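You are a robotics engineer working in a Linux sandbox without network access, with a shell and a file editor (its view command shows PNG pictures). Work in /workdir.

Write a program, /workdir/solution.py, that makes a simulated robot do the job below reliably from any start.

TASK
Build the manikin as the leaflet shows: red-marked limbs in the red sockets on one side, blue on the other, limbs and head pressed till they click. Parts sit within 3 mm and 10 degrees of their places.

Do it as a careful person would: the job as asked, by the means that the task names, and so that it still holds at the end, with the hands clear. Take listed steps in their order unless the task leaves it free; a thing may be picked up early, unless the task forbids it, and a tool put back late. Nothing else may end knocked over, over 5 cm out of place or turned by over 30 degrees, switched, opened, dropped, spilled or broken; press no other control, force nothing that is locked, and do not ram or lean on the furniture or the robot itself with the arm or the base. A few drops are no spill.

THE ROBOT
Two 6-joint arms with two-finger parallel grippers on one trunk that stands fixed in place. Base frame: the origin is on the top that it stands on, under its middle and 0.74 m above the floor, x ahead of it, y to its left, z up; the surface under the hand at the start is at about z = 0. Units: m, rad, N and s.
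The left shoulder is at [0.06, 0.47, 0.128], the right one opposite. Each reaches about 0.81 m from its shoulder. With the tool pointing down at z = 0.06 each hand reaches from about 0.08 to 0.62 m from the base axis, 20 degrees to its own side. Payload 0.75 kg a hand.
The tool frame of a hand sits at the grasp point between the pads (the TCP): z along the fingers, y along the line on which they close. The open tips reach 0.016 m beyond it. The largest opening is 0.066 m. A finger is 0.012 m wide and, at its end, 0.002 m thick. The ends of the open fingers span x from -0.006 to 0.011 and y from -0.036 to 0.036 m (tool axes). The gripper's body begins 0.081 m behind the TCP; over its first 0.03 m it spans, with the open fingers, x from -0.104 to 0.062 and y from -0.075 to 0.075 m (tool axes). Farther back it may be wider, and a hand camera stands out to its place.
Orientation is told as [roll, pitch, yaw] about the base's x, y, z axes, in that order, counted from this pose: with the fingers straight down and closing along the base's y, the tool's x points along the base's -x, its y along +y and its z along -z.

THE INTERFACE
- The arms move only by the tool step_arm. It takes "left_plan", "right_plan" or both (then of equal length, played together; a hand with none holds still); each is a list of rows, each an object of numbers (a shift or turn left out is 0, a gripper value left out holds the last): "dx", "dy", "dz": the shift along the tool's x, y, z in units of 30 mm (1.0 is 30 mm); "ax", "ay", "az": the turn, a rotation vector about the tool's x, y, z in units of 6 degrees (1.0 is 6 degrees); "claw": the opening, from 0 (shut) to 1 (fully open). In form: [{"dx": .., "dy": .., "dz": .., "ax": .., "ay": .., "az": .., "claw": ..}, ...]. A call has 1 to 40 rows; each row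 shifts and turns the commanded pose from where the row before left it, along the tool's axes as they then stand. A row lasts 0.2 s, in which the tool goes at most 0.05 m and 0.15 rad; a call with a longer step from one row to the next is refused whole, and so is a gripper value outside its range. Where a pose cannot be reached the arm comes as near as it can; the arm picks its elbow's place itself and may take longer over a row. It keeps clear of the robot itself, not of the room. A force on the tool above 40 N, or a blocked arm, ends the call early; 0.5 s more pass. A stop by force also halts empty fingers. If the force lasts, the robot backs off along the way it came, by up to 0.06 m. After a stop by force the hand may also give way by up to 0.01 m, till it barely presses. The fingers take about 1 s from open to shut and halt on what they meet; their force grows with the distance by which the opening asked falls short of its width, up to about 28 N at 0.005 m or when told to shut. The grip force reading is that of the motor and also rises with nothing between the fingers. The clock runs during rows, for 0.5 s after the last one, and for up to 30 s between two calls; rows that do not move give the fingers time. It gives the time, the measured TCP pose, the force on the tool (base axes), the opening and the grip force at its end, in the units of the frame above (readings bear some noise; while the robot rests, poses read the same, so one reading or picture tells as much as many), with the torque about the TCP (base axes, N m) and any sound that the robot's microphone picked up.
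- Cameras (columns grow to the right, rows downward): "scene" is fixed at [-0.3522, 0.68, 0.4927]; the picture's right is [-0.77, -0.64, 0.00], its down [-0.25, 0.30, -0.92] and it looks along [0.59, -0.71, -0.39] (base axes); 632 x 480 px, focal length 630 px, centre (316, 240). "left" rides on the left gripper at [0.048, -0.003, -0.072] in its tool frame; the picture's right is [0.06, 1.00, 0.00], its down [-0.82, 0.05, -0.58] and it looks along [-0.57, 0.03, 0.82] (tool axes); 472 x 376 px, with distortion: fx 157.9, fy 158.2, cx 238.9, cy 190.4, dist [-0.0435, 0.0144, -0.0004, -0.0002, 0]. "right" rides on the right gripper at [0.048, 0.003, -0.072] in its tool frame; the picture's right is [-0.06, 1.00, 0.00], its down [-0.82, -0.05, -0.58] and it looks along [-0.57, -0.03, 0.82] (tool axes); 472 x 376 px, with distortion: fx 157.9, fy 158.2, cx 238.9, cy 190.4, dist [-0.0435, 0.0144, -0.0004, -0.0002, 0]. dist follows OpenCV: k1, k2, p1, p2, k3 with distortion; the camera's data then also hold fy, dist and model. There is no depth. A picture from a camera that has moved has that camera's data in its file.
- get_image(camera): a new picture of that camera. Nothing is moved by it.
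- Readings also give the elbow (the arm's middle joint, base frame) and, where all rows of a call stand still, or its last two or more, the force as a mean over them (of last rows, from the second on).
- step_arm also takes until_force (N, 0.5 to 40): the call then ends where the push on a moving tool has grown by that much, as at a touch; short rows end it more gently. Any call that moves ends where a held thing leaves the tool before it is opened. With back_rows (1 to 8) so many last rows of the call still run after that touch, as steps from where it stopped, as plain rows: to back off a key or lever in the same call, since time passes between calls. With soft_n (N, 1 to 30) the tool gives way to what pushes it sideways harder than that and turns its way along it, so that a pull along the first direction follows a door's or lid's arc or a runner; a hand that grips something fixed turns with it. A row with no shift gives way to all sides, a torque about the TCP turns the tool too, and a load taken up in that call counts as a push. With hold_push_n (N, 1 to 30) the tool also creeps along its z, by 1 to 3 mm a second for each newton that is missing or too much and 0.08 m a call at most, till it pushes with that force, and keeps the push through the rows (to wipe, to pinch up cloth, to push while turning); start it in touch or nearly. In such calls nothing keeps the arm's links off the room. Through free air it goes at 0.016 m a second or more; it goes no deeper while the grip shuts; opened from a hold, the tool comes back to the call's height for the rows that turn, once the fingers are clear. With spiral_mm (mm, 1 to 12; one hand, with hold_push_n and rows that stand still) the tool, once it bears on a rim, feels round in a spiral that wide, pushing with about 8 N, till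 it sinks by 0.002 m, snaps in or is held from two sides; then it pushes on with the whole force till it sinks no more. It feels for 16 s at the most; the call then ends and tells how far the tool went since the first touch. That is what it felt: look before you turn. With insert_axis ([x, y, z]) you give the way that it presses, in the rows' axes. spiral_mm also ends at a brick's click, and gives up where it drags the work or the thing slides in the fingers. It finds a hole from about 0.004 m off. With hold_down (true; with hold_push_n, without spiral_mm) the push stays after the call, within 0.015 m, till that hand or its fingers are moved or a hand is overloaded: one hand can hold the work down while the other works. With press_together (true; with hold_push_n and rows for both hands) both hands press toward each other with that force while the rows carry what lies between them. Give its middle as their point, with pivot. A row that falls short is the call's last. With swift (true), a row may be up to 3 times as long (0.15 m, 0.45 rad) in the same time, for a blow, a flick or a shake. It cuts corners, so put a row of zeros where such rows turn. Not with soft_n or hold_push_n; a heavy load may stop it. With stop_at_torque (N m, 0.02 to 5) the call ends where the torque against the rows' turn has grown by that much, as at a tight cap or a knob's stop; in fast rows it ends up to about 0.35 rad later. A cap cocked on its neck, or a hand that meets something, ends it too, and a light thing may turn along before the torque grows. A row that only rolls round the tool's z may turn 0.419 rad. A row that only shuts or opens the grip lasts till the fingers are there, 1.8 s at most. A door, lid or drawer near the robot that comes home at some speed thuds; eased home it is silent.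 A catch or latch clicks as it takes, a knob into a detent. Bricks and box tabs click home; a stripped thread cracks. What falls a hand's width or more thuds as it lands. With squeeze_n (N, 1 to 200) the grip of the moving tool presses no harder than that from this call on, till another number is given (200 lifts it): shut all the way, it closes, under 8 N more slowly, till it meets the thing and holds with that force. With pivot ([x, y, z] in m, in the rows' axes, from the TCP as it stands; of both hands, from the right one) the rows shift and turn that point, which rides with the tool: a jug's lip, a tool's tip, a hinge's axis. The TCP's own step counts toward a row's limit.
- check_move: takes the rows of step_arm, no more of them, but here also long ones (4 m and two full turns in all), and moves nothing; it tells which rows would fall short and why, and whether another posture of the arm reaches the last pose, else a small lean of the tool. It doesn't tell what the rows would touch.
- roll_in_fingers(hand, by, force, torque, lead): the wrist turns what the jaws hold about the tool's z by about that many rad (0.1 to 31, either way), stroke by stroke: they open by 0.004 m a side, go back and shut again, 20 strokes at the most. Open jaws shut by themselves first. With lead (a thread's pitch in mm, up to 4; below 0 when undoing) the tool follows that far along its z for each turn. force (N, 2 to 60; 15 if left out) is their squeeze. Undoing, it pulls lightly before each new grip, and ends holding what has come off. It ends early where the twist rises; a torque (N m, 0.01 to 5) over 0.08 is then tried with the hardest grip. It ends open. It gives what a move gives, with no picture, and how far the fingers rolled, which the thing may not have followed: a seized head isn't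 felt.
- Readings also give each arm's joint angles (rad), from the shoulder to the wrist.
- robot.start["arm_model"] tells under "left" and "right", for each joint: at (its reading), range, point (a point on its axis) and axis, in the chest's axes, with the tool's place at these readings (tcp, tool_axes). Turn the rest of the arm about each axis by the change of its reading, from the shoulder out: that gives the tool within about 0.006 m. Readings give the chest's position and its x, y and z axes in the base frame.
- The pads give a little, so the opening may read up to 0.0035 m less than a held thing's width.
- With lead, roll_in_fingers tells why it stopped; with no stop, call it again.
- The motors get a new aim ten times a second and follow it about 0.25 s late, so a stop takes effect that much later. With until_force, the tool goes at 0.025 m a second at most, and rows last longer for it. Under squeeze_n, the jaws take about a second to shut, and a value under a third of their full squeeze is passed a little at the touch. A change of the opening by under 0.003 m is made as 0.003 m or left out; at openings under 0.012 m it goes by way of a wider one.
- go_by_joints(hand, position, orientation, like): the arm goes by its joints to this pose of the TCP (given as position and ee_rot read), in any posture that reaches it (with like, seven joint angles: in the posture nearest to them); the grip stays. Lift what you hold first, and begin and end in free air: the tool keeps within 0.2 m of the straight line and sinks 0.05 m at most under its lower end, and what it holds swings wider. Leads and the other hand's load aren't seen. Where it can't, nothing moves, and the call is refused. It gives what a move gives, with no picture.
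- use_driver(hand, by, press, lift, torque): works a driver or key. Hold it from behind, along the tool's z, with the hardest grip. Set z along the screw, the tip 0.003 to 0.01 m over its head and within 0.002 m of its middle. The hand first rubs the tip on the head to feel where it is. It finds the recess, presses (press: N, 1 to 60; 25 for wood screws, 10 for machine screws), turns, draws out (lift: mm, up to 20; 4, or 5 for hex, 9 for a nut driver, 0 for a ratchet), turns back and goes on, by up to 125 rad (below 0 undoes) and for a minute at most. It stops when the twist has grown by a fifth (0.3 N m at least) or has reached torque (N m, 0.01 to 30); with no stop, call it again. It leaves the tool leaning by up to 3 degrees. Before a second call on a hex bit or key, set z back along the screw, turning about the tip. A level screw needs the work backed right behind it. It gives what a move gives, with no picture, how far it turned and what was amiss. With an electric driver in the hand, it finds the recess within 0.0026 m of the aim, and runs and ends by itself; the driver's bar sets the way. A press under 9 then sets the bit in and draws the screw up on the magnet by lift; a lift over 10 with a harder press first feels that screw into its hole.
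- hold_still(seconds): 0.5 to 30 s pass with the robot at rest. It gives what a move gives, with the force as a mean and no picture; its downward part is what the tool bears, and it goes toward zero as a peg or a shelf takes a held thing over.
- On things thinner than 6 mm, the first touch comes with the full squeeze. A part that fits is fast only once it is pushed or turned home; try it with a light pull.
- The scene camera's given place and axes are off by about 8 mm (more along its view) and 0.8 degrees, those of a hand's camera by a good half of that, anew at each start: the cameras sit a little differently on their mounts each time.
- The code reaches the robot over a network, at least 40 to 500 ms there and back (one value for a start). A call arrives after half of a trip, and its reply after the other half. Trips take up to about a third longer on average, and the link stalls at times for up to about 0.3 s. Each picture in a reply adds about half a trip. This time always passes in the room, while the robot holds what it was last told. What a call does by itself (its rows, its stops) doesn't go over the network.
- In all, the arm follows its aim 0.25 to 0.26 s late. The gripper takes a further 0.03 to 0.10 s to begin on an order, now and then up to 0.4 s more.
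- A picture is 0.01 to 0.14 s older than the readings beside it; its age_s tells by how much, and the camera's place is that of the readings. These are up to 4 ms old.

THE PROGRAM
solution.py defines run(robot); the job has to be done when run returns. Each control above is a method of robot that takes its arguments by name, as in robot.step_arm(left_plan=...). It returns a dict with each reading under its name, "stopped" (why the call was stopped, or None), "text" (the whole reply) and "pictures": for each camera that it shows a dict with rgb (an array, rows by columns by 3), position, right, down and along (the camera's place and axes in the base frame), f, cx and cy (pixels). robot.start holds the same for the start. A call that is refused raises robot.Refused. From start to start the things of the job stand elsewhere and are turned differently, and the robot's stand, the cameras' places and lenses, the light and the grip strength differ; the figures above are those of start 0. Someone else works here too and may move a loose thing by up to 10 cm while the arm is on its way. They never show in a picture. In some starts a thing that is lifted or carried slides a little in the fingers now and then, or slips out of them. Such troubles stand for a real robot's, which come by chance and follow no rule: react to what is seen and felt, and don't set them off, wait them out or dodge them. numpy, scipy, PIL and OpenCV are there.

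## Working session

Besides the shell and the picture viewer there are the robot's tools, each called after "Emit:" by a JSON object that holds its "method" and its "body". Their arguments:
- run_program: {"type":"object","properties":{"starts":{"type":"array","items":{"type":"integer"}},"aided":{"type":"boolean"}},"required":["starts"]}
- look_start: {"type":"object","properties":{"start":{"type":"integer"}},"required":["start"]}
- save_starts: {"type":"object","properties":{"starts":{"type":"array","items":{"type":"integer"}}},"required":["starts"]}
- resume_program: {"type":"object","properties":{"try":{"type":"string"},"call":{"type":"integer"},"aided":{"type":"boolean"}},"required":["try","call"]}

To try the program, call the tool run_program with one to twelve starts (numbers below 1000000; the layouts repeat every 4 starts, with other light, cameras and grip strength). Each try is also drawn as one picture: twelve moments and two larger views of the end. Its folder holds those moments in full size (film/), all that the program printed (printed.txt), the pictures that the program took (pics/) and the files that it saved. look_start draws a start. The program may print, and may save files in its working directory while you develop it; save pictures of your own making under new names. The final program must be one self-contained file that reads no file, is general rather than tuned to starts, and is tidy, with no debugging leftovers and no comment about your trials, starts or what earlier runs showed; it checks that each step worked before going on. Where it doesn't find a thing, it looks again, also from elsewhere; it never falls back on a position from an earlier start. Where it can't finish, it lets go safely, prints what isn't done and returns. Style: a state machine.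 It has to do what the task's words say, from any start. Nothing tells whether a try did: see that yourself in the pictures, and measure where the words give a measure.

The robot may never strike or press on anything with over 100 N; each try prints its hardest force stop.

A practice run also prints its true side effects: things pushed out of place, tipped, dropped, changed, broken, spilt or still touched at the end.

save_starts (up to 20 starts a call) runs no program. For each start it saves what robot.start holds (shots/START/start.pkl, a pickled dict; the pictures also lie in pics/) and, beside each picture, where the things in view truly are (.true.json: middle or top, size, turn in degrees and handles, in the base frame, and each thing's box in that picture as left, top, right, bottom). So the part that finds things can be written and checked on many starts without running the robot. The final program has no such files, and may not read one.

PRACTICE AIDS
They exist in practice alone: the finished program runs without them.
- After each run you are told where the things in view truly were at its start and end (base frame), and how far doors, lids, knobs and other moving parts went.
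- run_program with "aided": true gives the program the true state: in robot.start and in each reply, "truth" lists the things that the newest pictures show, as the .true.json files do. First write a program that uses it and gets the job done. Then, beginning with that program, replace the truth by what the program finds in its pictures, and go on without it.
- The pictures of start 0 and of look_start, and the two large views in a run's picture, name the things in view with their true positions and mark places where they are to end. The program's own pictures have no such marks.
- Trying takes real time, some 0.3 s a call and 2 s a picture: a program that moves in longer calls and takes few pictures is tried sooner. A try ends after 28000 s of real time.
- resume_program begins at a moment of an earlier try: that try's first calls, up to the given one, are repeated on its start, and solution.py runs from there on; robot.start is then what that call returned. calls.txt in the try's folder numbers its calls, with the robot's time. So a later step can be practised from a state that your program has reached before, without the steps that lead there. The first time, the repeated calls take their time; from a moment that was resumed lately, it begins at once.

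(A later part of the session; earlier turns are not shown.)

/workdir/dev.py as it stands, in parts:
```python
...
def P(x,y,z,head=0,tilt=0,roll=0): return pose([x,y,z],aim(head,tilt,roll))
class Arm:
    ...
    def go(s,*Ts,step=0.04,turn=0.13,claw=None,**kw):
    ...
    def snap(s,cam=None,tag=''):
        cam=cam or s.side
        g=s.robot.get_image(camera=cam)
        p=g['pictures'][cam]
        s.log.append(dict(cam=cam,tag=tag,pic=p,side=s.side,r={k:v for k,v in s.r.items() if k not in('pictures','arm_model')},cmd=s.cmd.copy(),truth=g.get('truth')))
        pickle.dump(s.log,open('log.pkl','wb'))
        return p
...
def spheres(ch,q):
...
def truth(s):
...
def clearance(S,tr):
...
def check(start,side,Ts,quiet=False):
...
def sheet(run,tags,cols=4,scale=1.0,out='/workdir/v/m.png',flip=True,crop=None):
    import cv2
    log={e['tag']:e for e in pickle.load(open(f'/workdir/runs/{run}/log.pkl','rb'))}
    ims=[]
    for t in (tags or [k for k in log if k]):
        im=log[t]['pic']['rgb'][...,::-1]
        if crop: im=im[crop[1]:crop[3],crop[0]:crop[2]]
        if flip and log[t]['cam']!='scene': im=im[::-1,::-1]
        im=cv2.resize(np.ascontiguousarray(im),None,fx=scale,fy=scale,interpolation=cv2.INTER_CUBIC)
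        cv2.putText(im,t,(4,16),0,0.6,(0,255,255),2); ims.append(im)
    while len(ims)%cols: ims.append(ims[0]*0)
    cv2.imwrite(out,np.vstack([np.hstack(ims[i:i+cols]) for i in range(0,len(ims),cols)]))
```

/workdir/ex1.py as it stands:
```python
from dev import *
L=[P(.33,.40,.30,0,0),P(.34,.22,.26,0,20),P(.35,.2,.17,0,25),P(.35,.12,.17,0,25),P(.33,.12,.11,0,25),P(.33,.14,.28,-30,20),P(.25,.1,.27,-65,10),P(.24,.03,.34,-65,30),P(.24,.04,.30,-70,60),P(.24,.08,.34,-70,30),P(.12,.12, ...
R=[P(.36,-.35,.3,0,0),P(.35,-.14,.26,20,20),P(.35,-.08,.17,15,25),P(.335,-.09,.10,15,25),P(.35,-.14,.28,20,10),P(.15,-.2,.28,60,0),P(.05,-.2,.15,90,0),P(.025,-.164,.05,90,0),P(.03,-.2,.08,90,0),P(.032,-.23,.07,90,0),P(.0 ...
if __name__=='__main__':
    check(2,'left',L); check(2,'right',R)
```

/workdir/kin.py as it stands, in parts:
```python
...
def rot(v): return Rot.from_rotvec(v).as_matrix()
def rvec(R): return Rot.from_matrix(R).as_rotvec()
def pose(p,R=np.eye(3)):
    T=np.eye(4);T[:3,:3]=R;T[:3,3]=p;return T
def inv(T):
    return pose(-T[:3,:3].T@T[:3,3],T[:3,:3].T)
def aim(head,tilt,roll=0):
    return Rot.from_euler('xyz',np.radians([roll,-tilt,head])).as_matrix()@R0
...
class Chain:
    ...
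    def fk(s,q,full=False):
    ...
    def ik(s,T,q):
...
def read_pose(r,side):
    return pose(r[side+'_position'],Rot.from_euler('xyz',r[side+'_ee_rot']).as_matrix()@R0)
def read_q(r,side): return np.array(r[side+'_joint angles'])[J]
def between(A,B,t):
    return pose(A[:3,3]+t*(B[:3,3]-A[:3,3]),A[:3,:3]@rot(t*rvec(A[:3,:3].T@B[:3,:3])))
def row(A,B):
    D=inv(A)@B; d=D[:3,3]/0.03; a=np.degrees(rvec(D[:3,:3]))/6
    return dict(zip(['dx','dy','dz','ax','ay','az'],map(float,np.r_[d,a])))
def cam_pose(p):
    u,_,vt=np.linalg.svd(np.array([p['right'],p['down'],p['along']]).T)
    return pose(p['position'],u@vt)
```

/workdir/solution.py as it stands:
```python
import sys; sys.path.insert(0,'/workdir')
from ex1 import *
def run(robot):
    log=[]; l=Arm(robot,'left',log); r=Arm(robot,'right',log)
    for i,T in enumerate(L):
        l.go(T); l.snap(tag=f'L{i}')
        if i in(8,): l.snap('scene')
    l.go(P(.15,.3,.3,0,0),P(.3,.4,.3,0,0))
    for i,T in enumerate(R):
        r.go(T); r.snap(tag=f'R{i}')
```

View /workdir/v/m.png

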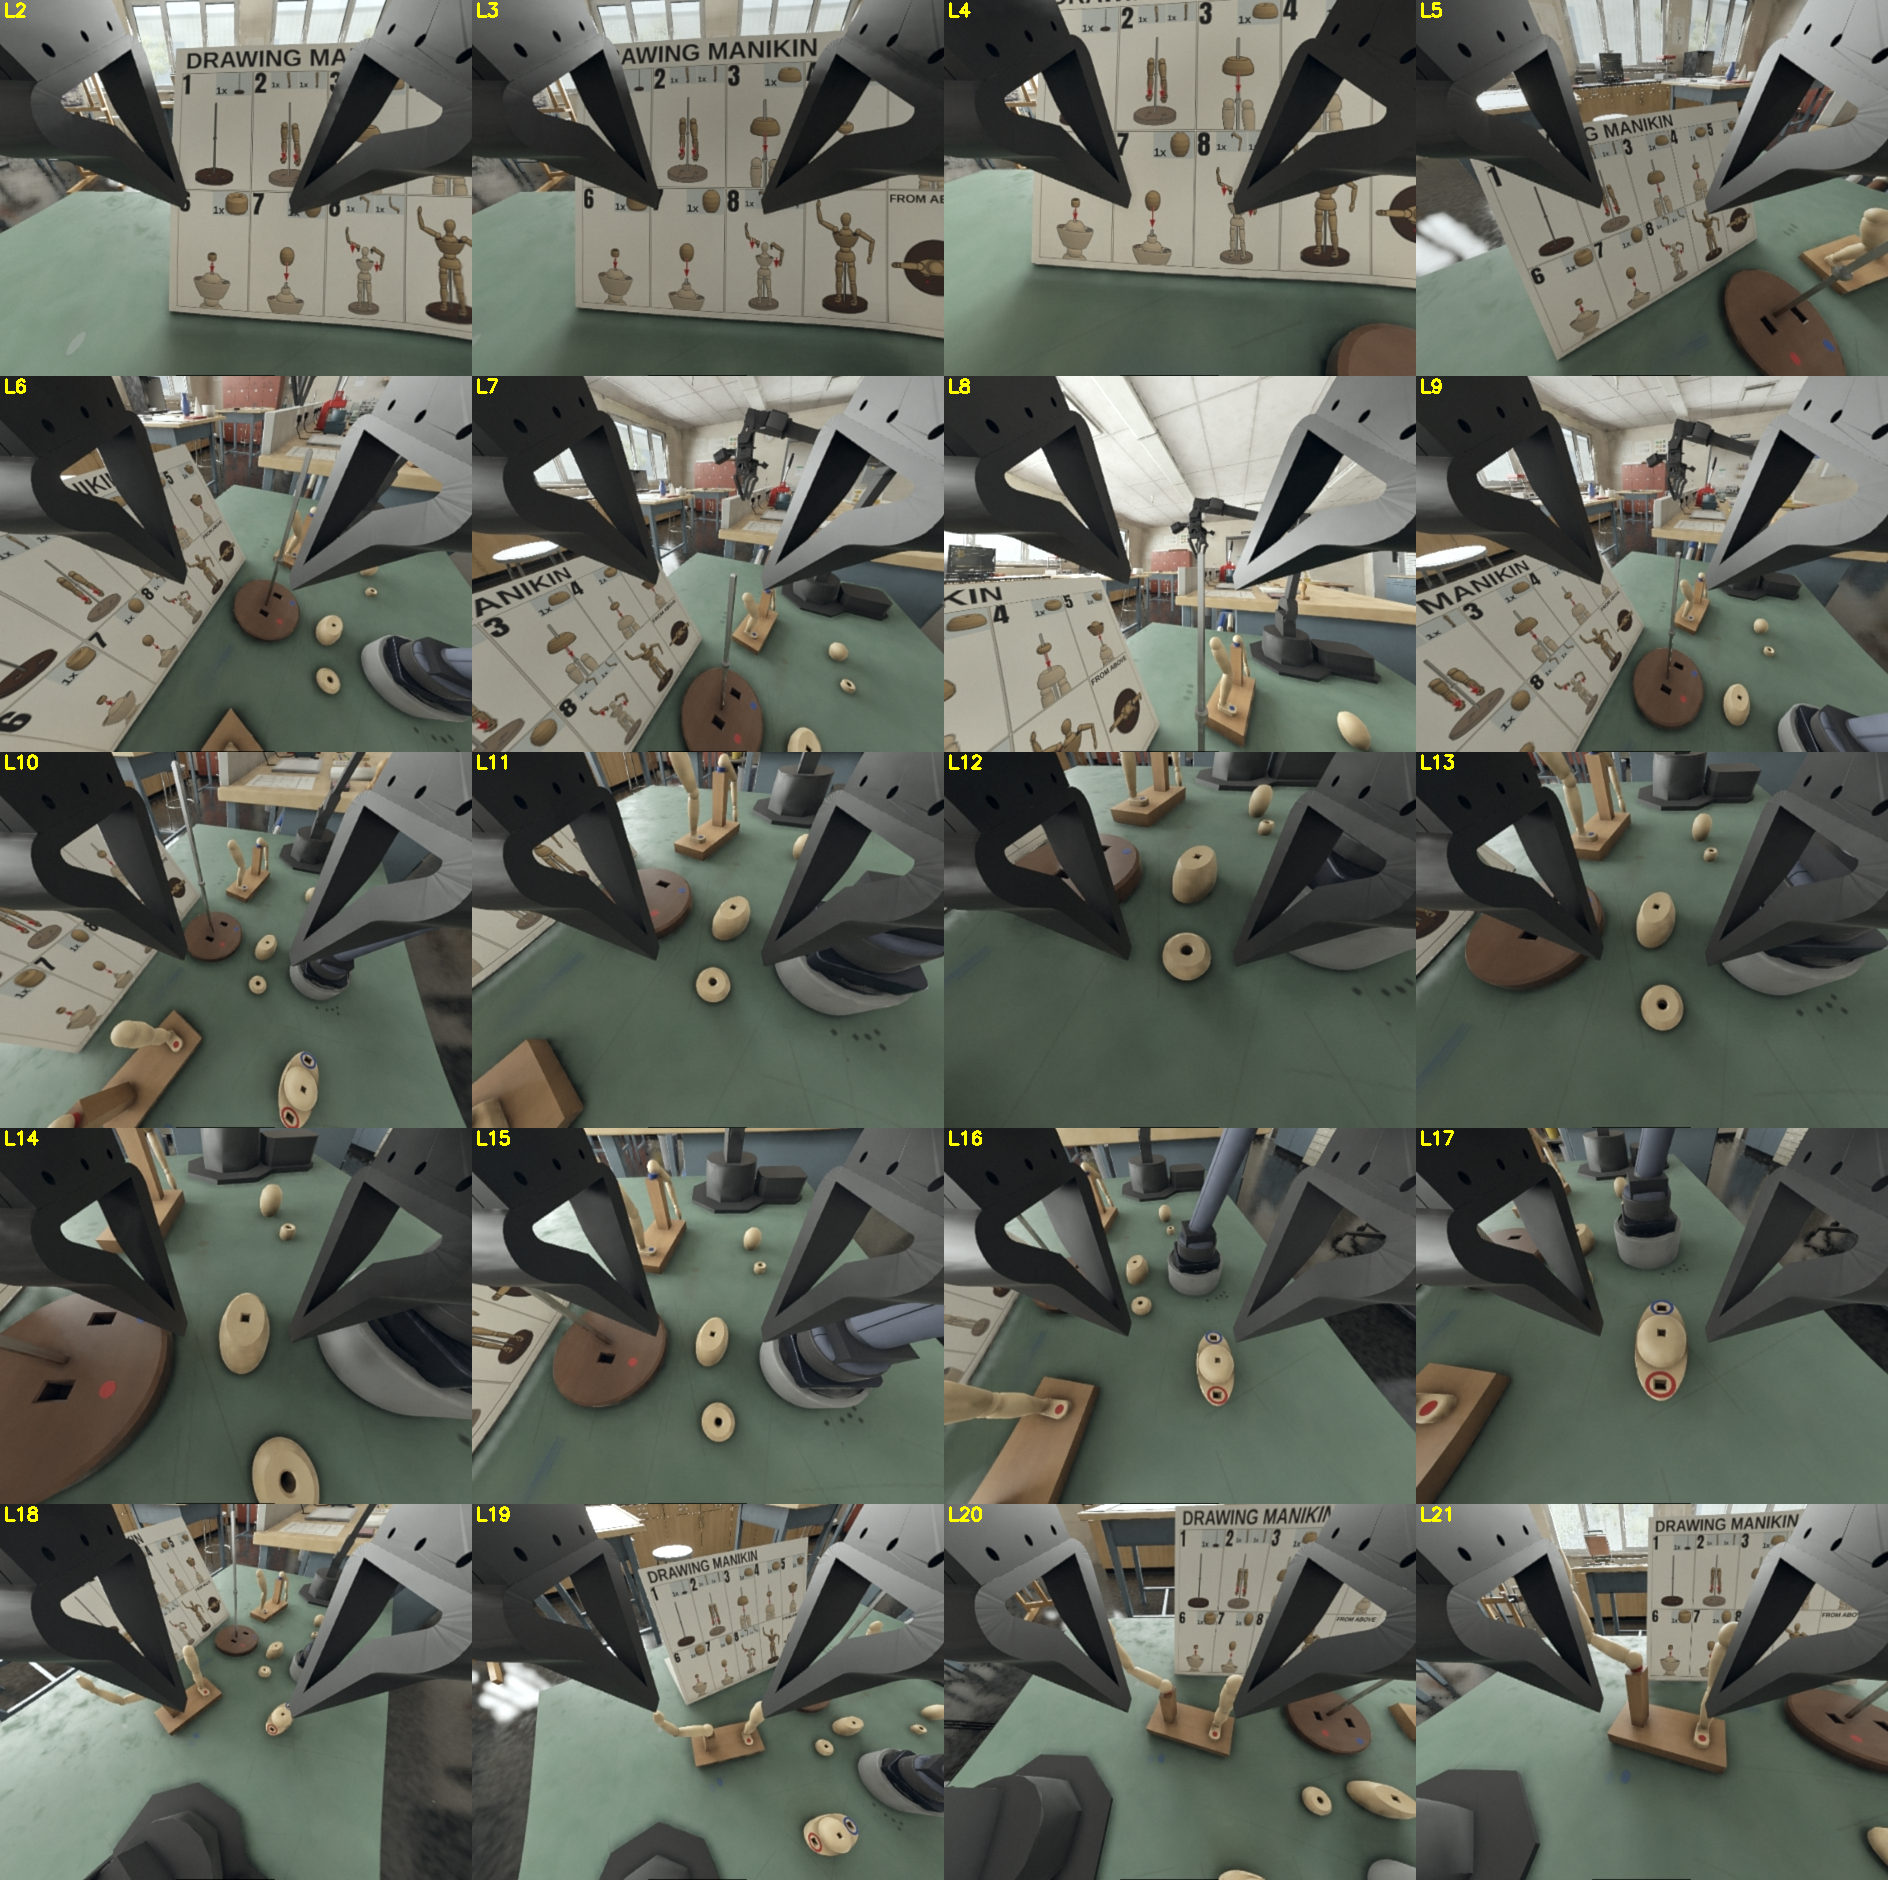

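```bash
cd /workdir; python3 -c "
from dev import *
sheet('004_start2',['R3','R7','R9','R12','R13','R14','R16','L20','L21'],cols=3,scale=2.2,crop=(90,10,390,310))"
```

```text
(no output)
```

View /workdir/v/m.png

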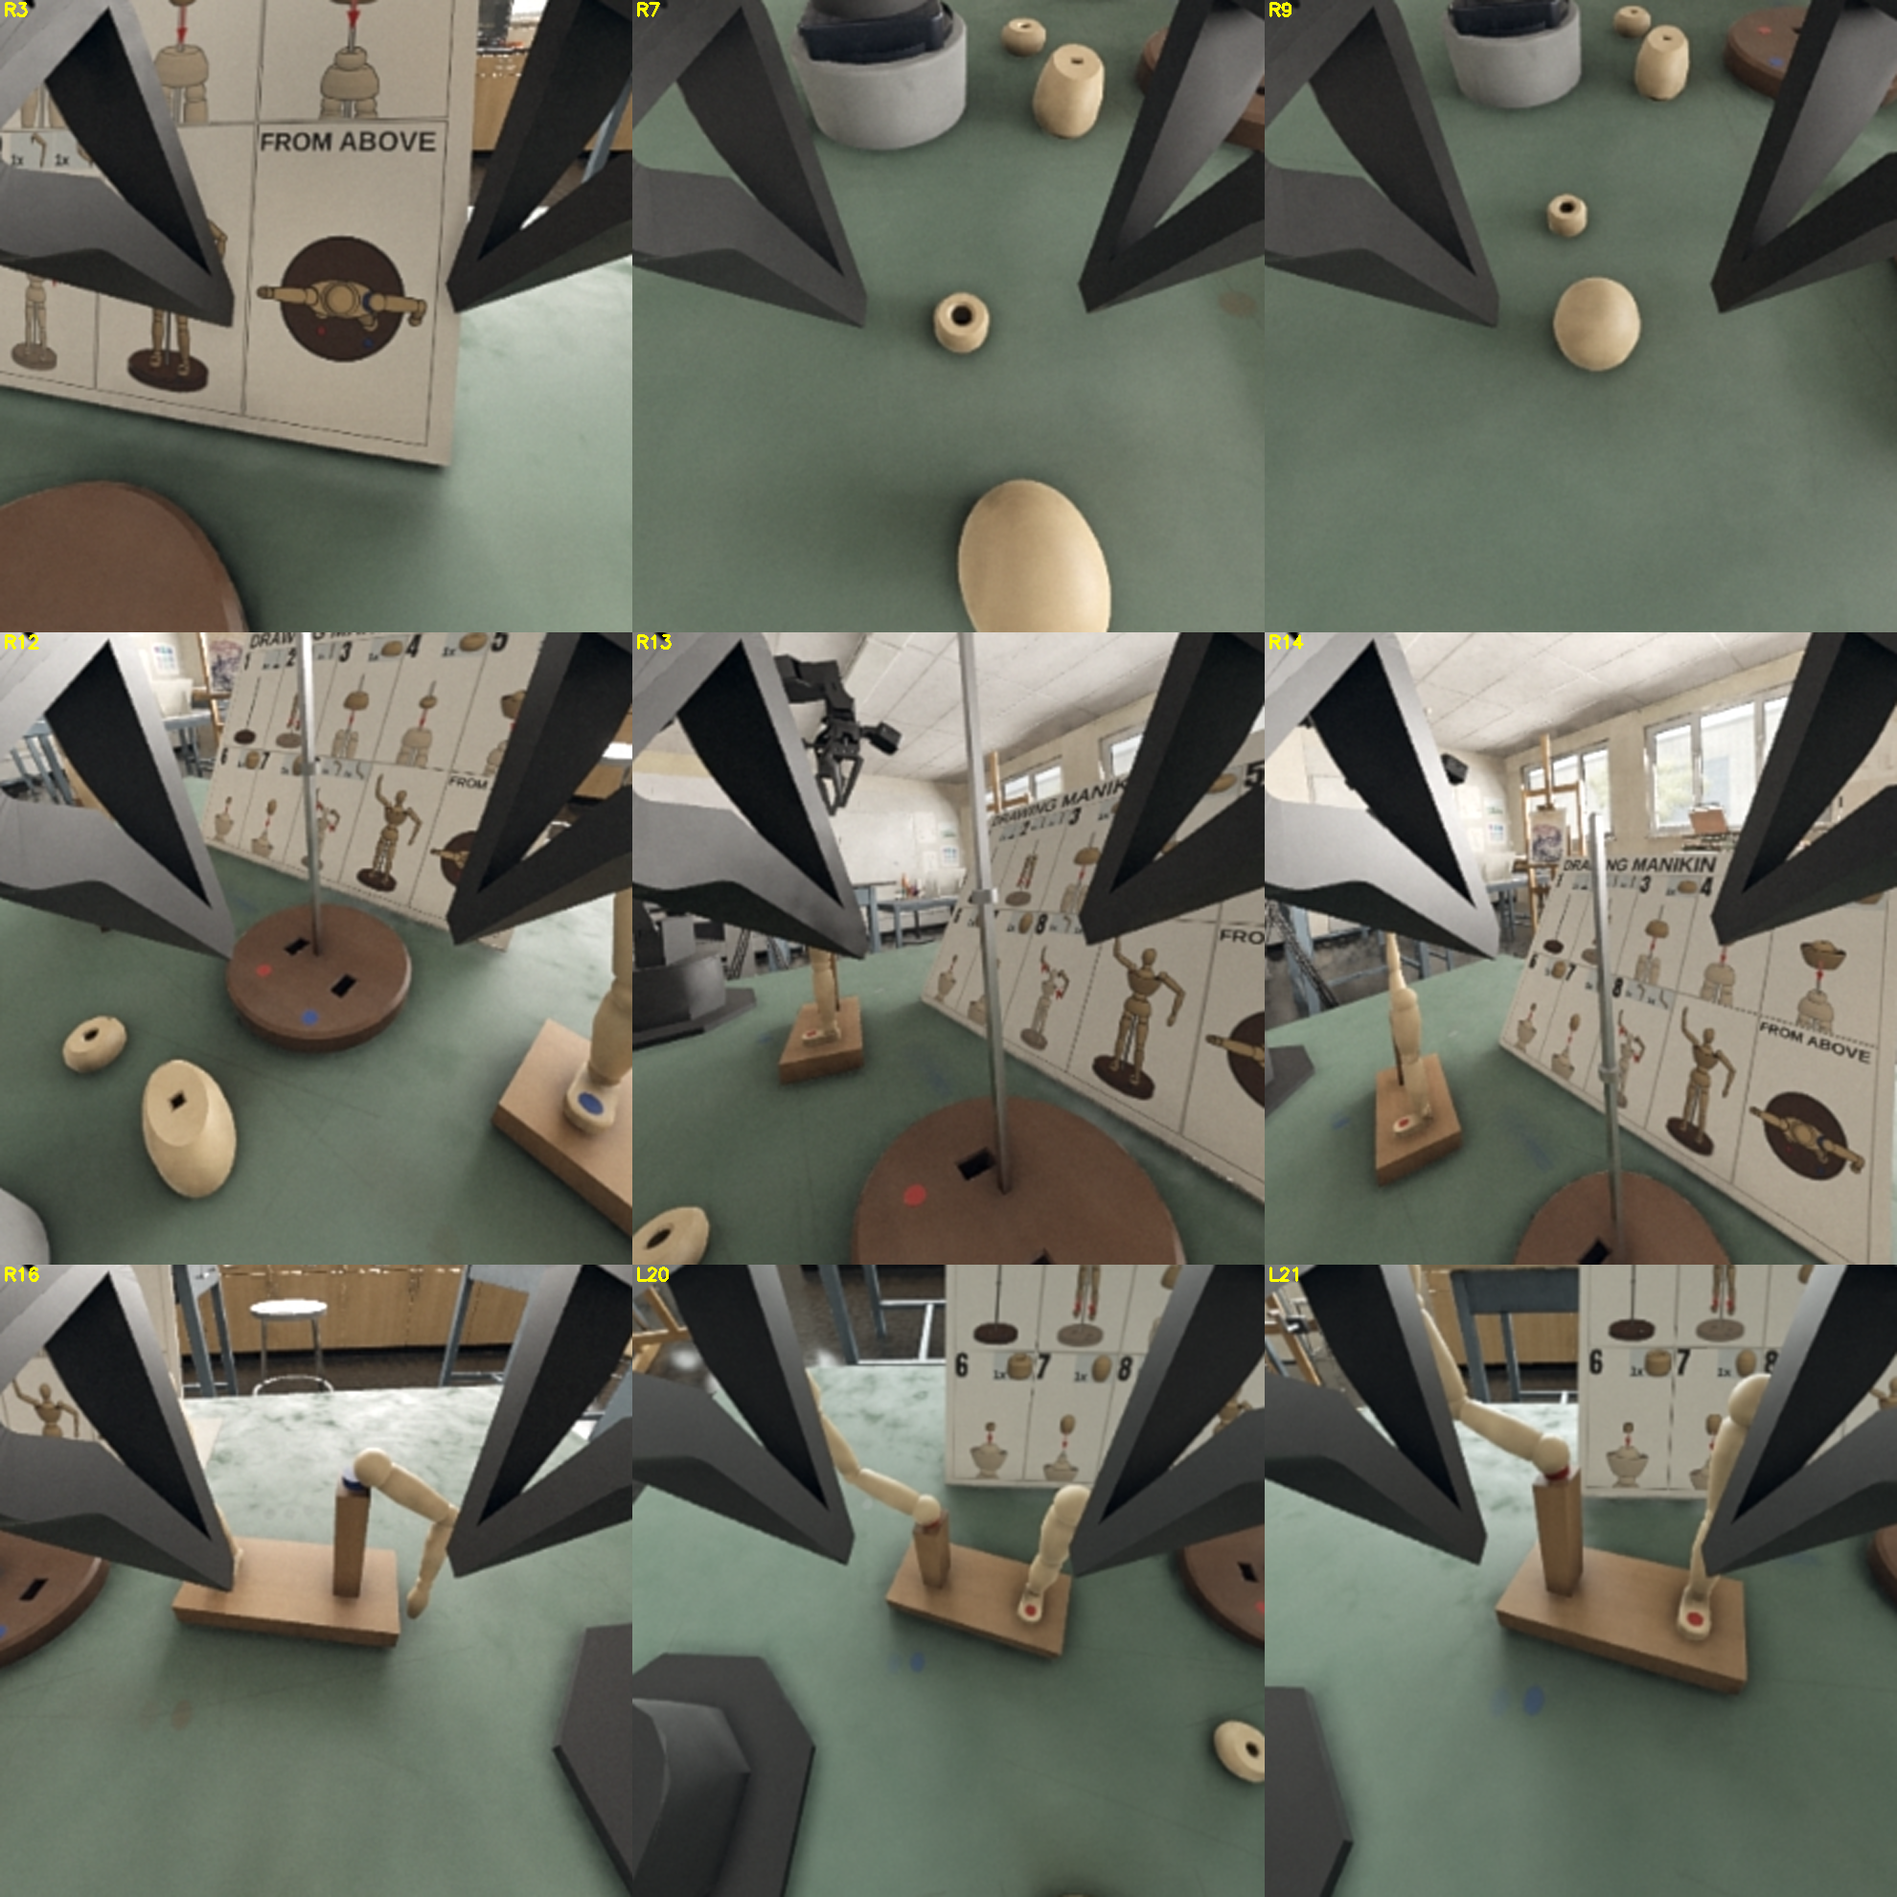

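```bash
cd /workdir
cat > ba.py <<'EOF'
from dev import *
import cv2, scipy.sparse as sp
from scipy.sparse.linalg import spsolve
def Kd(p): return np.array([[p['f'],0,p['cx']],[0,p['fy'],p['cy']],[0,0,1]]),np.array(p['dist'],float)
def finger_mask():
    m=np.full((376,472),255,np.uint8)
    cv2.fillPoly(m,[np.array([(0,185),(120,180),(190,150),(198,175),(150,376),(0,376)]),np.array([(472,180),(370,180),(285,150),(278,175),(335,376),(472,376)])],0)
    return m
def feats(p):
    g=cv2.cvtColor(p['rgb'],cv2.COLOR_RGB2GRAY)
    k,d=cv2.SIFT_create(1500,contrastThreshold=0.012,enable_precise_upscale=True).detectAndCompute(g,finger_mask())
    xy=np.array([a.pt for a in k]); d=np.sqrt(d/d.sum(1,keepdims=True))
    n=cv2.undistortPoints(xy[:,None],*Kd(p))[:,0]
    return xy,n,d.astype(np.float32)
def tracks(E):
    F=[feats(e['pic']) for e in E]; C=[cam_pose(e['pic']) for e in E]
    par={}
    def find(a):
        while par.setdefault(a,a)!=a: a=par[a]
        return a
    for i in range(len(E)):
        for j in range(i):
            if C[i][:3,2]@C[j][:3,2]<0.5: continue
            S=F[i][2]@F[j][2].T; a=S.argmax(1); s=np.sort(S,1)
            ok=(S.argmax(0)[a]==np.arange(len(a)))&((2-2*s[:,-1])<0.6*(2-2*s[:,-2]))
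            I=np.where(ok)[0];Jx=a[I]
            if len(I)<15: continue
            Em,inl=cv2.findEssentialMat(F[i][1][I],F[j][1][Jx],np.eye(3),cv2.RANSAC,0.999,0.8/158)
            if inl is None or inl.sum()<15: continue
            for u,v in zip(I[inl[:,0]>0],Jx[inl[:,0]>0]): par[find((i,u))]=find((j,v))
    G={}
    for k in list(par): G.setdefault(find(k),[]).append(k)
    T=[g for g in G.values() if len(g)>=3 and len({a for a,_ in g})==len(g)]
    ci=np.array([a for g in T for a,_ in g]); pi=np.array([n for n,g in enumerate(T) for _ in g]); uv=np.array([F[a][0][b] for g in T for a,b in g]); nn=np.array([F[a][1][b] for g in T for a,b in g])
    return ci,pi,uv,nn
def proj(X,k):
    x=X[:,0]/X[:,2];y=X[:,1]/X[:,2];r=x*x+y*y;d=1+k[:,4]*r+k[:,5]*r*r
    return np.c_[k[:,0]*(x*d+2*-4e-4*x*y+-2e-4*(r+2*x*x))+k[:,2],k[:,1]*(y*d+-4e-4*(r+2*y*y)+2*-2e-4*x*y)+k[:,3]]
def solve(E,free_k=True):
    ci,pi,uv,nn=tracks(E); C0=np.array([cam_pose(e['pic']) for e in E]); C=C0.copy(); N=len(E); M=pi.max()+1
    side=np.array([e['cam']=='right' for e in E]).astype(int)
    k0=np.array([157.9,158.2,238.9,190.4,-0.0435,0.0144]); K=np.array([k0,k0])
    first=np.unique(pi,return_index=True)[1]; O=C[ci[first],:3,3]
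    d=np.einsum('nij,nj->ni',C[ci[first],:3,:3],np.c_[nn[first],np.ones(M)]); d/=np.linalg.norm(d,axis=1)[:,None]
    def res(C,d,rho,K):
        X=d[pi]+rho[pi,None]*(O[pi]-C[ci,:3,3]); X=np.einsum('nji,nj->ni',C[ci,:3,:3],X); X[:,2]=np.maximum(X[:,2],0.02)
        return proj(X,K[side[ci]])-uv
    cand=np.array([0.1,0.3,0.6,1,1.5,2,3,4,6,8]); rho=cand[np.argmin([np.bincount(pi,np.minimum(np.linalg.norm(res(C,d,np.full(M,c),K),axis=1),40)) for c in cand],0)]
    n=len(ci); ar=np.arange(2*n).reshape(n,2)
    for it,sc in enumerate([8]*4+[4]*4+[2]*4+[1]*4+[0.5]*10):
        r=res(C,d,rho,K); w=1/np.sqrt(1+(r**2).sum(1)/sc**2)/0.3; 
        if it>15: w*=np.linalg.norm(r,axis=1)<2
        rows=[];cols=[];vals=[]
        def add(r2,col,h): rows.append(ar.ravel());cols.append(np.repeat(col,2));vals.append(((r2-r)/h*w[:,None]).ravel())
        e1=np.cross(d,[0.3,0.2,1]);e1/=np.linalg.norm(e1,axis=1)[:,None];e2=np.cross(d,e1);h=1e-6
        for a in range(3):
            C2=C.copy();C2[:,a,3]+=h;add(res(C2,d,rho,K),ci*6+a,h)
            C2=C.copy();C2[:,:3,:3]=rot(np.eye(3)[a]*h)@C[:,:3,:3];add(res(C2,d,rho,K),ci*6+3+a,h)
        add(res(C,d+h*e1,rho,K),6*N+12+pi*3,h);add(res(C,d+h*e2,rho,K),6*N+12+pi*3+1,h);add(res(C,d,rho+h,K),6*N+12+pi*3+2,h)
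        for a in range(6):
            K2=K.copy();K2[:,a]+=h;add(res(C,d,rho,K2),6*N+side[ci]*6+a,h)
        Jm=sp.csr_matrix((np.concatenate(vals),(np.concatenate(rows),np.concatenate(cols))),shape=(2*n,6*N+12+3*M))
        pw=np.r_[np.tile([1/.01]*3+[1/.1]*3,N),np.tile(np.array([1/2,1/2,1/2,1/2,100,100])*(1 if free_k and it>11 else 1e4),2),np.tile([3,3,.5],M)]
        pr=np.r_[np.concatenate([np.r_[C[i,:3,3]-C0[i,:3,3],rvec(C[i,:3,:3]@C0[i,:3,:3].T)] for i in range(N)]),(K-k0).ravel(),np.zeros(3*M)]
        H=(Jm.T@Jm+sp.diags(pw**2)).tocsc(); g=Jm.T@(r*w[:,None]).ravel()+pw**2*pr
        nc=6*N+12; B=H[:nc,nc:]; D=H[nc:,nc:].tobsr((3,3)); Di=sp.bsr_matrix((np.linalg.inv(D.data),D.indices,D.indptr),shape=D.shape)
        S=(H[:nc,:nc]-B@Di@B.T).toarray(); xc=-np.linalg.solve(S,g[:nc]-B@(Di@g[nc:])); xp=-(Di@(g[nc:]+B.T@xc)).reshape(M,3)
        for i in range(N): C[i,:3,3]+=xc[6*i:6*i+3];C[i,:3,:3]=rot(xc[6*i+3:6*i+6])@C[i,:3,:3]
        K+=xc[6*N:].reshape(2,6); d=d+xp[:,:1]*e1+xp[:,1:2]*e2; rho=np.clip(rho+xp[:,2],-0.1,15)
    e=np.linalg.norm(res(C,d,rho,K),axis=1)
    print('obs',n,'pts',M,'median',np.median(e),'inl',(e<1).mean());print(K)
    return dict(C=C,C0=C0,S=S,K=K,cnt=np.bincount(ci,e<1,N),X=O+d/np.maximum(rho,1e-2)[:,None])
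if __name__=='__main__':
    import sys
    run=sys.argv[1]
    E=[e for e in pickle.load(open(f'runs/{run}/log.pkl','rb')) if e['cam']!='scene']
    o=solve(E,len(sys.argv)>2); pickle.dump(o,open(f'runs/{run}/ba.pkl','wb'))
    if len(E)<50:
      for e,c,c0,n in zip(E,o['C'],o['C0'],o['cnt']):
        M=inv(read_pose(e['r'],e['cam']))@c0; T=c@inv(M); T0=c0@inv(M)
        print(e['tag'],int(n),((T-T0)[:3,3]*1000).round(1),np.degrees(rvec(T0[:3,:3].T@T[:3,:3])).round(2))
EOF
time python3 ba.py 004_start2 k
```

```text
obs 3137 pts 711 median 0.19031195153341743 inl 0.9123366273509723
[[157.4711 157.695  238.884  189.6325  -0.045    0.0145]
 [157.5912 157.746  238.0495 190.1745  -0.0444   0.0141]]
L0 44 [-9.1  1.7  0.5] [-0.26  0.58  1.35]
L1 190 [-5.1  2.  -0.9] [-1.22  0.4   1.5 ]
L2 168 [-3.3  3.  -0.4] [-1.4   0.22  1.49]
L3 192 [-2.5  3.7 -1.4] [-1.42  0.12  1.5 ]
L4 132 [-1.3  3.3 -1.3] [-1.44 -0.02  1.51]
L5 137 [-1.4  3.5 -2.2] [-0.96  0.68  1.54]
L6 118 [ 2.1  1.6 -1.8] [-0.55  1.19  1.37]
L7 118 [ 4.   0.9 -4.7] [-0.76  1.21  1.57]
L8 48 [ 4.4 -2.2 -5.5] [-0.77  1.15  1.97]
L9 120 [ 3.  -0.2 -4.2] [-0.61  1.2   1.57]
L10 62 [ 2.7 -0.8 -2.1] [-0.76  1.09  1.2 ]
L11 29 [4.9 1.3 0.6] [-0.99  1.03  1.18]
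L12 30 [6.  1.5 0.6] [-0.35  1.04  1.12]
L13 42 [6.1 1.6 0.7] [-0.63  1.24  1.08]
L14 25 [7.5 3.5 0.2] [-0.16  1.27  1.  ]
L15 23 [ 5.6  2.4 -1.4] [-0.76  1.19  1.11]
L16 20 [ 3.2 -3.3 -0.7] [-0.95  1.47  1.06]
L17 6 [ 3.7 -5.6 -7.7] [-2.14  1.07  0.92]
L18 49 [-1.  -2.3 -1.9] [-1.24  0.84  1.21]
L19 128 [-3.7  1.4  0.8] [-0.71  0.89  1.39]
L20 82 [-4.6  0.2 -0.5] [-1.03 -0.02  1.52]
L21 84 [-2.9  0.9  0.3] [-1.43 -0.22  1.52]
R0 22 [5.  8.1 3.9] [-2.7   0.34  0.38]
R1 104 [-3.2  4.3  2. ] [-2.28  0.46  1.31]
R2 132 [-2.1  2.9  1.7] [-1.66  0.83  1.94]
R3 55 [-1.   1.8  2.1] [-1.31  0.72  2.42]
R4 65 [-1.9  5.5  2.7] [-2.35  0.39  0.77]
R5 70 [-3.9 -0.1  3.1] [-2.48 -0.05  0.3 ]
R6 17 [-5.4 -2.6  0.9] [-1.97 -0.26  1.45]
R7 22 [-3.3 -1.7 -2.9] [-2.61  0.16  2.06]
R8 26 [-3.4 -3.1 -2.2] [-2.67 -0.07  2.  ]
R9 24 [-3.7 -3.5 -2.4] [-2.61  0.03  2.26]
R10 33 [-3.3 -0.   2.3] [-2.15  0.37  1.56]
R11 111 [-4.6 -0.   1.3] [-2.08  0.39  0.57]
R12 78 [-2.8 -2.1 -0.7] [-1.29  0.69  1.99]
R13 70 [-1.1 -5.5 -1. ] [-0.18 -0.13  2.75]
R14 99 [-5.4 -2.3 -3.8] [-0.99  0.61  1.83]
R15 45 [-0.4  2.   0.2] [-0.73  1.34  0.55]
R16 13 [-0.1 -0.1 -1.2] [-0.78  1.05  1.47]
R17 29 [0.5 3.1 0.8] [-0.85  1.26  0.36]
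real	0m10.073s
user	0m17.430s
sys	0m0.368s
```

```bash
cd /workdir; cat > fitm.py <<'EOF'
from dev import *
from scipy.optimize import least_squares
import sys
def grav(ch,q):
    T,Pn,A=ch.fk(q,True)
    masses=[(1,0.79,Pn[1]+0.7*(Pn[2]-Pn[1])),(2,0.32,Pn[2]+0.5*(Pn[3]-Pn[2])),(3,0.41,Pn[3]+0.5*(Pn[4]-Pn[3])),(4,0.115,Pn[4]-0.04*0+0.04*T[:3,2]),(5,0.6,(T@[-0.015,0,-0.105,1])[:3])]
    return np.array([sum(m*np.cross(c-Pn[j],[0,0,-9.81])@A[j] for k,m,c in masses if k>=j) for j in range(6)])
if __name__=='__main__':
  run=sys.argv[1]
  E=[e for e in pickle.load(open(f'runs/{run}/log.pkl','rb')) if e['cam']!='scene']; o=pickle.load(open(f'runs/{run}/ba.pkl','rb'))
  st=pickle.load(open('shots/0/start.pkl','rb')); ch={s:Chain(st,s) for s in('left','right')}
  Mn={s:inv(read_pose(st,s))@cam_pose(st['pictures'][s]) for s in ch}
  Q=[read_q(e['r'],e['cam']) for e in E]; G=[grav(ch[e['cam']],q) for e,q in zip(E,Q)]
  dirn=[np.sign(Q[i]-Q[i-1]) if i and E[i]['cam']==E[i-1]['cam'] else np.zeros(6) for i in range(len(E))]
  N=len(E); S=o['S'][:6*N,:6*N]; L=np.linalg.cholesky(S).T
  cov=np.linalg.inv(S)
  def model(x,use):
    out=[]
    for e,q,g,dn in zip(E,Q,G,dirn):
        p=x[7:].reshape(2,-1)[int(e['cam']=='right')]
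        qq=q+p[:6]+use[0]*p[12:18]*g+use[1]*p[18:24]*np.tanh(g/0.05)+use[2]*p[24:30]*dn+use[3]*p[30:36]*(q-q0)
        T=ch[e['cam']].fk(qq)@pose(p[6:9],rot(p[9:12]))@Mn[e['cam']]
        T=pose(x[:3],rot(x[3:6]))@T; T[:3,3]*=1+x[6]; out.append(T)
    return out
  q0=np.mean(Q,0)
  def d(x,use): return np.array([np.r_[T[:3,3]-C[:3,3],rvec(T[:3,:3]@C[:3,:3].T)] for T,C in zip(model(x,use),o['C'])])
  good=o['cnt']>40
  W=np.linalg.cholesky(np.linalg.inv(cov+np.diag(np.tile([4e-4]*3+[1.5e-3]*3,N))**2)).T
  for use in [(0,0,0,0),(1,0,0,0),(0,1,0,0),(0,0,1,0),(0,0,0,1),(1,1,0,0),(1,1,1,0),(1,1,1,1)]:
    pri=np.r_[[.1]*7,np.tile([.03]*6+[.005]*3+[.02]*3+[.02]*6+[.02]*18,2)]
    f=least_squares(lambda x:np.r_[W@d(x,use).ravel(),x/pri],np.zeros(7+72),x_scale=pri,max_nfev=8)
    D=d(f.x,use)[good]
    print(use,'chi2/dof %.2f'%(2*f.cost/(6*N)),'rms mm',(D[:,:3].std(0)*1000).round(2),'deg',np.degrees(D[:,3:].std(0)).round(2))
    if use in[(1,0,0,0),(1,1,1,1)]:
        for p in f.x[7:].reshape(2,-1):
            print('  off',np.degrees(p[:6]).round(2),'mount',(p[6:9]*1000).round(1),np.degrees(p[9:12]).round(2),'\n   comp',np.degrees(p[12:18]).round(2),'gsign',np.degrees(p[18:24]).round(2),'dir',np.degrees(p[24:30]).round(2),'gain',p[30:36].round(3))
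EOF
cat > ex2.py <<'EOF'
from dev import *
def gen(side,n,seed,start):
    rng=np.random.default_rng(seed); s=1 if side=='left' else -1
    st=pickle.load(open(f'/workdir/shots/{start}/start.pkl','rb')); ch=Chain(st,side); q=read_q(st,side); A=read_pose(st,side); tr=truth(start); out=[]
    while len(out)<n:
        p=rng.uniform([.08,-.02,.06],[.36,.4,.36])*[1,s,1]
        head=np.degrees(np.arctan2(.06-p[1],.42-p[0]))+rng.uniform(-45,45)
        T=P(*p,head,rng.uniform(-10,55),rng.uniform(-10,10)); q1=q; ok=True
        for t in np.linspace(0,1,16)[1:]:
            q1=ch.ik(between(A,T,t),q1)
            if q1 is None or q1[4]<0.35 or q1[2]<0.3 or q1[2]>2.5 or clearance(spheres(ch,q1),tr)[0]<0.035 or np.linalg.norm(spheres(ch,q1)[:,:2],axis=1).min()<0.09: ok=False;break
        if ok: out.append(T);q=q1;A=T
    return out
EOF
cat > solution.py <<'EOF'
import sys; sys.path.insert(0,'/workdir')
from ex2 import *
def run(robot):
    sys.stdout=open('out.txt','w')
    log=[]; l=Arm(robot,'left',log); r=Arm(robot,'right',log)
    L,R=pickle.load(open('/workdir/ex2.pkl','rb'))
    l.go(read_pose(pickle.load(open('/workdir/shots/2/start.pkl','rb')),'left'))
    r.go(read_pose(pickle.load(open('/workdir/shots/2/start.pkl','rb')),'right'))
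    for i,T in enumerate(L):
        l.go(T); l.go(T); l.snap(tag=f'L{i}')
    T=l.cmd.copy(); T[2,3]=.34
    l.go(T,P(.3,.45,.3,0,0))
    for i,T in enumerate(R):
        r.go(T); r.go(T); r.snap(tag=f'R{i}')
    sys.stdout.flush()
EOF
python3 -c "
from ex2 import *
pickle.dump((gen('left',40,1,2),gen('right',40,2,2)),open('ex2.pkl','wb'))"; time python3 fitm.py 004_start2
```

```text
(0, 0, 0, 0) chi2/dof 1.07 rms mm [0.98 1.11 0.86] deg [0.1  0.15 0.14]
(1, 0, 0, 0) chi2/dof 1.01 rms mm [0.92 1.08 0.78] deg [0.1  0.14 0.14]
  off [-0.08  0.41 -0.32 -0.02  1.11 -1.42] mount [2.3 3.1 0.9] [-0.02  0.07  0.63] 
   comp [ 0.   -0.01 -0.02 -0.21 -0.36  0.03] gsign [ 0.  0. -0. -0. -0. -0.] dir [ 0.  0. -0. -0. -0.  0.] gain [ 0. -0.  0. -0. -0. -0.]
  off [-0.56  0.64  0.14  2.45  0.03  0.69] mount [-0.9  4.6 -5.4] [-0.39 -0.46  0.31] 
   comp [-0.   -0.04 -0.12 -0.78 -0.04  0.01] gsign [0. 0. 0. 0. 0. 0.] dir [0. 0. 0. 0. 0. 0.] gain [0. 0. 0. 0. 0. 0.]
(0, 1, 0, 0) chi2/dof 1.07 rms mm [0.97 1.09 0.86] deg [0.1  0.14 0.14]
(0, 0, 1, 0) chi2/dof 0.91 rms mm [0.95 1.03 0.77] deg [0.08 0.14 0.13]
(0, 0, 0, 1) chi2/dof 1.01 rms mm [0.93 1.09 0.76] deg [0.1  0.14 0.13]
(1, 1, 0, 0) chi2/dof 0.99 rms mm [0.93 1.07 0.78] deg [0.1  0.14 0.14]
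(1, 1, 1, 0) chi2/dof 0.84 rms mm [0.87 0.98 0.69] deg [0.09 0.14 0.13]
(1, 1, 1, 1) chi2/dof 0.82 rms mm [0.87 0.97 0.67] deg [0.08 0.13 0.12]
  off [-0.12 -0.22 -0.01  0.02  1.21 -1.45] mount [2.4 3.2 1. ] [-0.03  0.12  0.64] 
   comp [-0.    0.18 -0.14  0.02 -0.14  0.03] gsign [-0.   -0.1  -0.   -0.09 -0.19  0.54] dir [-0.01  0.03  0.05  0.04  0.07  0.01] gain [-0.001 -0.019 -0.    -0.001  0.    -0.001]
  off [-0.59  0.54  0.    2.29 -0.01  0.67] mount [-1.3  4.6 -5.1] [-0.44 -0.52  0.3 ] 
   comp [-0.   -0.09 -0.05 -0.41  0.37  0.01] gsign [0.   0.24 0.   0.12 0.04 0.13] dir [0.02 0.05 0.05 0.05 0.09 0.07] gain [0.001 0.004 0.002 0.001 0.    0.001]
real	0m21.732s
user	0m26.074s
sys	0m0.083s
```

Emit:
{"method": "run_program", "body": {"starts": [2,6]}}

```text
start 2: the program ran to its end; ended at 258 s after 243 calls; force stops 0; side effects: none; picture: runs/005_start2/film.png
truly, at the start (base frame, m): manikin stand middle [0.24, -0.018, 0.149], turned -97.0 degrees; manikin pelvis middle [0.111, -0.026, 0.016], turned -107.0 degrees; manikin waist ball middle [0.105, 0.062, 0.009], turned -103.0 degrees; manikin chest middle [0.016, 0.186, 0.029], turned -102.0 degrees; manikin neck middle [0.025, -0.164, 0.008], turned -94.0 degrees; straight manikin leg middle [0.206, 0.203, 0.084], turned -107.0 degrees; bent manikin leg middle [0.232, -0.179, 0.084], turned -103.0 degrees; raised manikin arm middle [0.242, 0.313, 0.15], turned -107.0 degrees; hanging manikin arm middle [0.197, -0.297, 0.07], turned -103.0 degrees; manikin head middle [0.032, -0.23, 0.02], turned -91.0 degrees; limb holder middle [0.222, 0.245, 0.053], turned -107.0 degrees; limb holder middle [0.218, -0.235, 0.053], turned -103.0 degrees; leaflet middle [0.443, 0.067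, 0.133], turned -92.0 degrees
truly, at the end (base frame, m): manikin stand middle [0.24, -0.018, 0.149], turned -97.0 degrees; manikin pelvis middle [0.111, -0.026, 0.016], turned -107.0 degrees; manikin waist ball middle [0.105, 0.062, 0.009], turned -103.0 degrees; manikin chest middle [0.016, 0.186, 0.029], turned -102.0 degrees; manikin neck middle [0.025, -0.164, 0.008], turned -94.0 degrees; straight manikin leg middle [0.206, 0.203, 0.084], turned -107.0 degrees; bent manikin leg middle [0.232, -0.179, 0.084], turned -103.0 degrees; raised manikin arm middle [0.242, 0.313, 0.15], turned -107.0 degrees; hanging manikin arm middle [0.197, -0.297, 0.07], turned -103.0 degrees; manikin head middle [0.032, -0.23, 0.02], turned -91.0 degrees; limb holder middle [0.218, -0.235, 0.053], turned -103.0 degrees; limb holder middle [0.222, 0.245, 0.053], turned -107.0 degrees

start 6: the program ran to its end; ended at 272 s after 243 calls; force stops 0; side effects: none; picture: runs/005_start6/film.png
truly, at the start (base frame, m): manikin stand middle [0.24, -0.018, 0.149], turned -97.0 degrees; manikin pelvis middle [0.111, -0.026, 0.016], turned -107.0 degrees; manikin waist ball middle [0.105, 0.062, 0.009], turned -103.0 degrees; manikin chest middle [0.016, 0.186, 0.029], turned -102.0 degrees; manikin neck middle [0.025, -0.164, 0.008], turned -94.0 degrees; straight manikin leg middle [0.206, 0.203, 0.084], turned -107.0 degrees; bent manikin leg middle [0.232, -0.179, 0.084], turned -103.0 degrees; raised manikin arm middle [0.242, 0.313, 0.15], turned -107.0 degrees; hanging manikin arm middle [0.197, -0.297, 0.07], turned -103.0 degrees; manikin head middle [0.032, -0.23, 0.02], turned -91.0 degrees; limb holder middle [0.222, 0.245, 0.053], turned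 -107.0 degrees; limb holder middle [0.218, -0.235, 0.053], turned -103.0 degrees; leaflet middle [0.443, 0.067, 0.133], turned -92.0 degrees
truly, at the end (base frame, m): manikin stand middle [0.24, -0.018, 0.149], turned -97.0 degrees; manikin pelvis middle [0.111, -0.026, 0.016], turned -107.0 degrees; manikin waist ball middle [0.105, 0.062, 0.009], turned -103.0 degrees; manikin chest middle [0.016, 0.186, 0.029], turned -102.0 degrees; manikin neck middle [0.025, -0.164, 0.008], turned -94.0 degrees; straight manikin leg middle [0.206, 0.203, 0.084], turned -107.0 degrees; bent manikin leg middle [0.232, -0.179, 0.084], turned -103.0 degrees; raised manikin arm middle [0.242, 0.313, 0.15], turned -107.0 degrees; hanging manikin arm middle [0.197, -0.297, 0.07], turned -103.0 degrees; manikin head middle [0.032, -0.23, 0.02], turned -91.0 degrees; limb holder middle [0.218, -0.235, 0.053], turned -103.0 degrees; limb holder middle [0.222, 0.245, 0.053], turned -107.0 degrees
```

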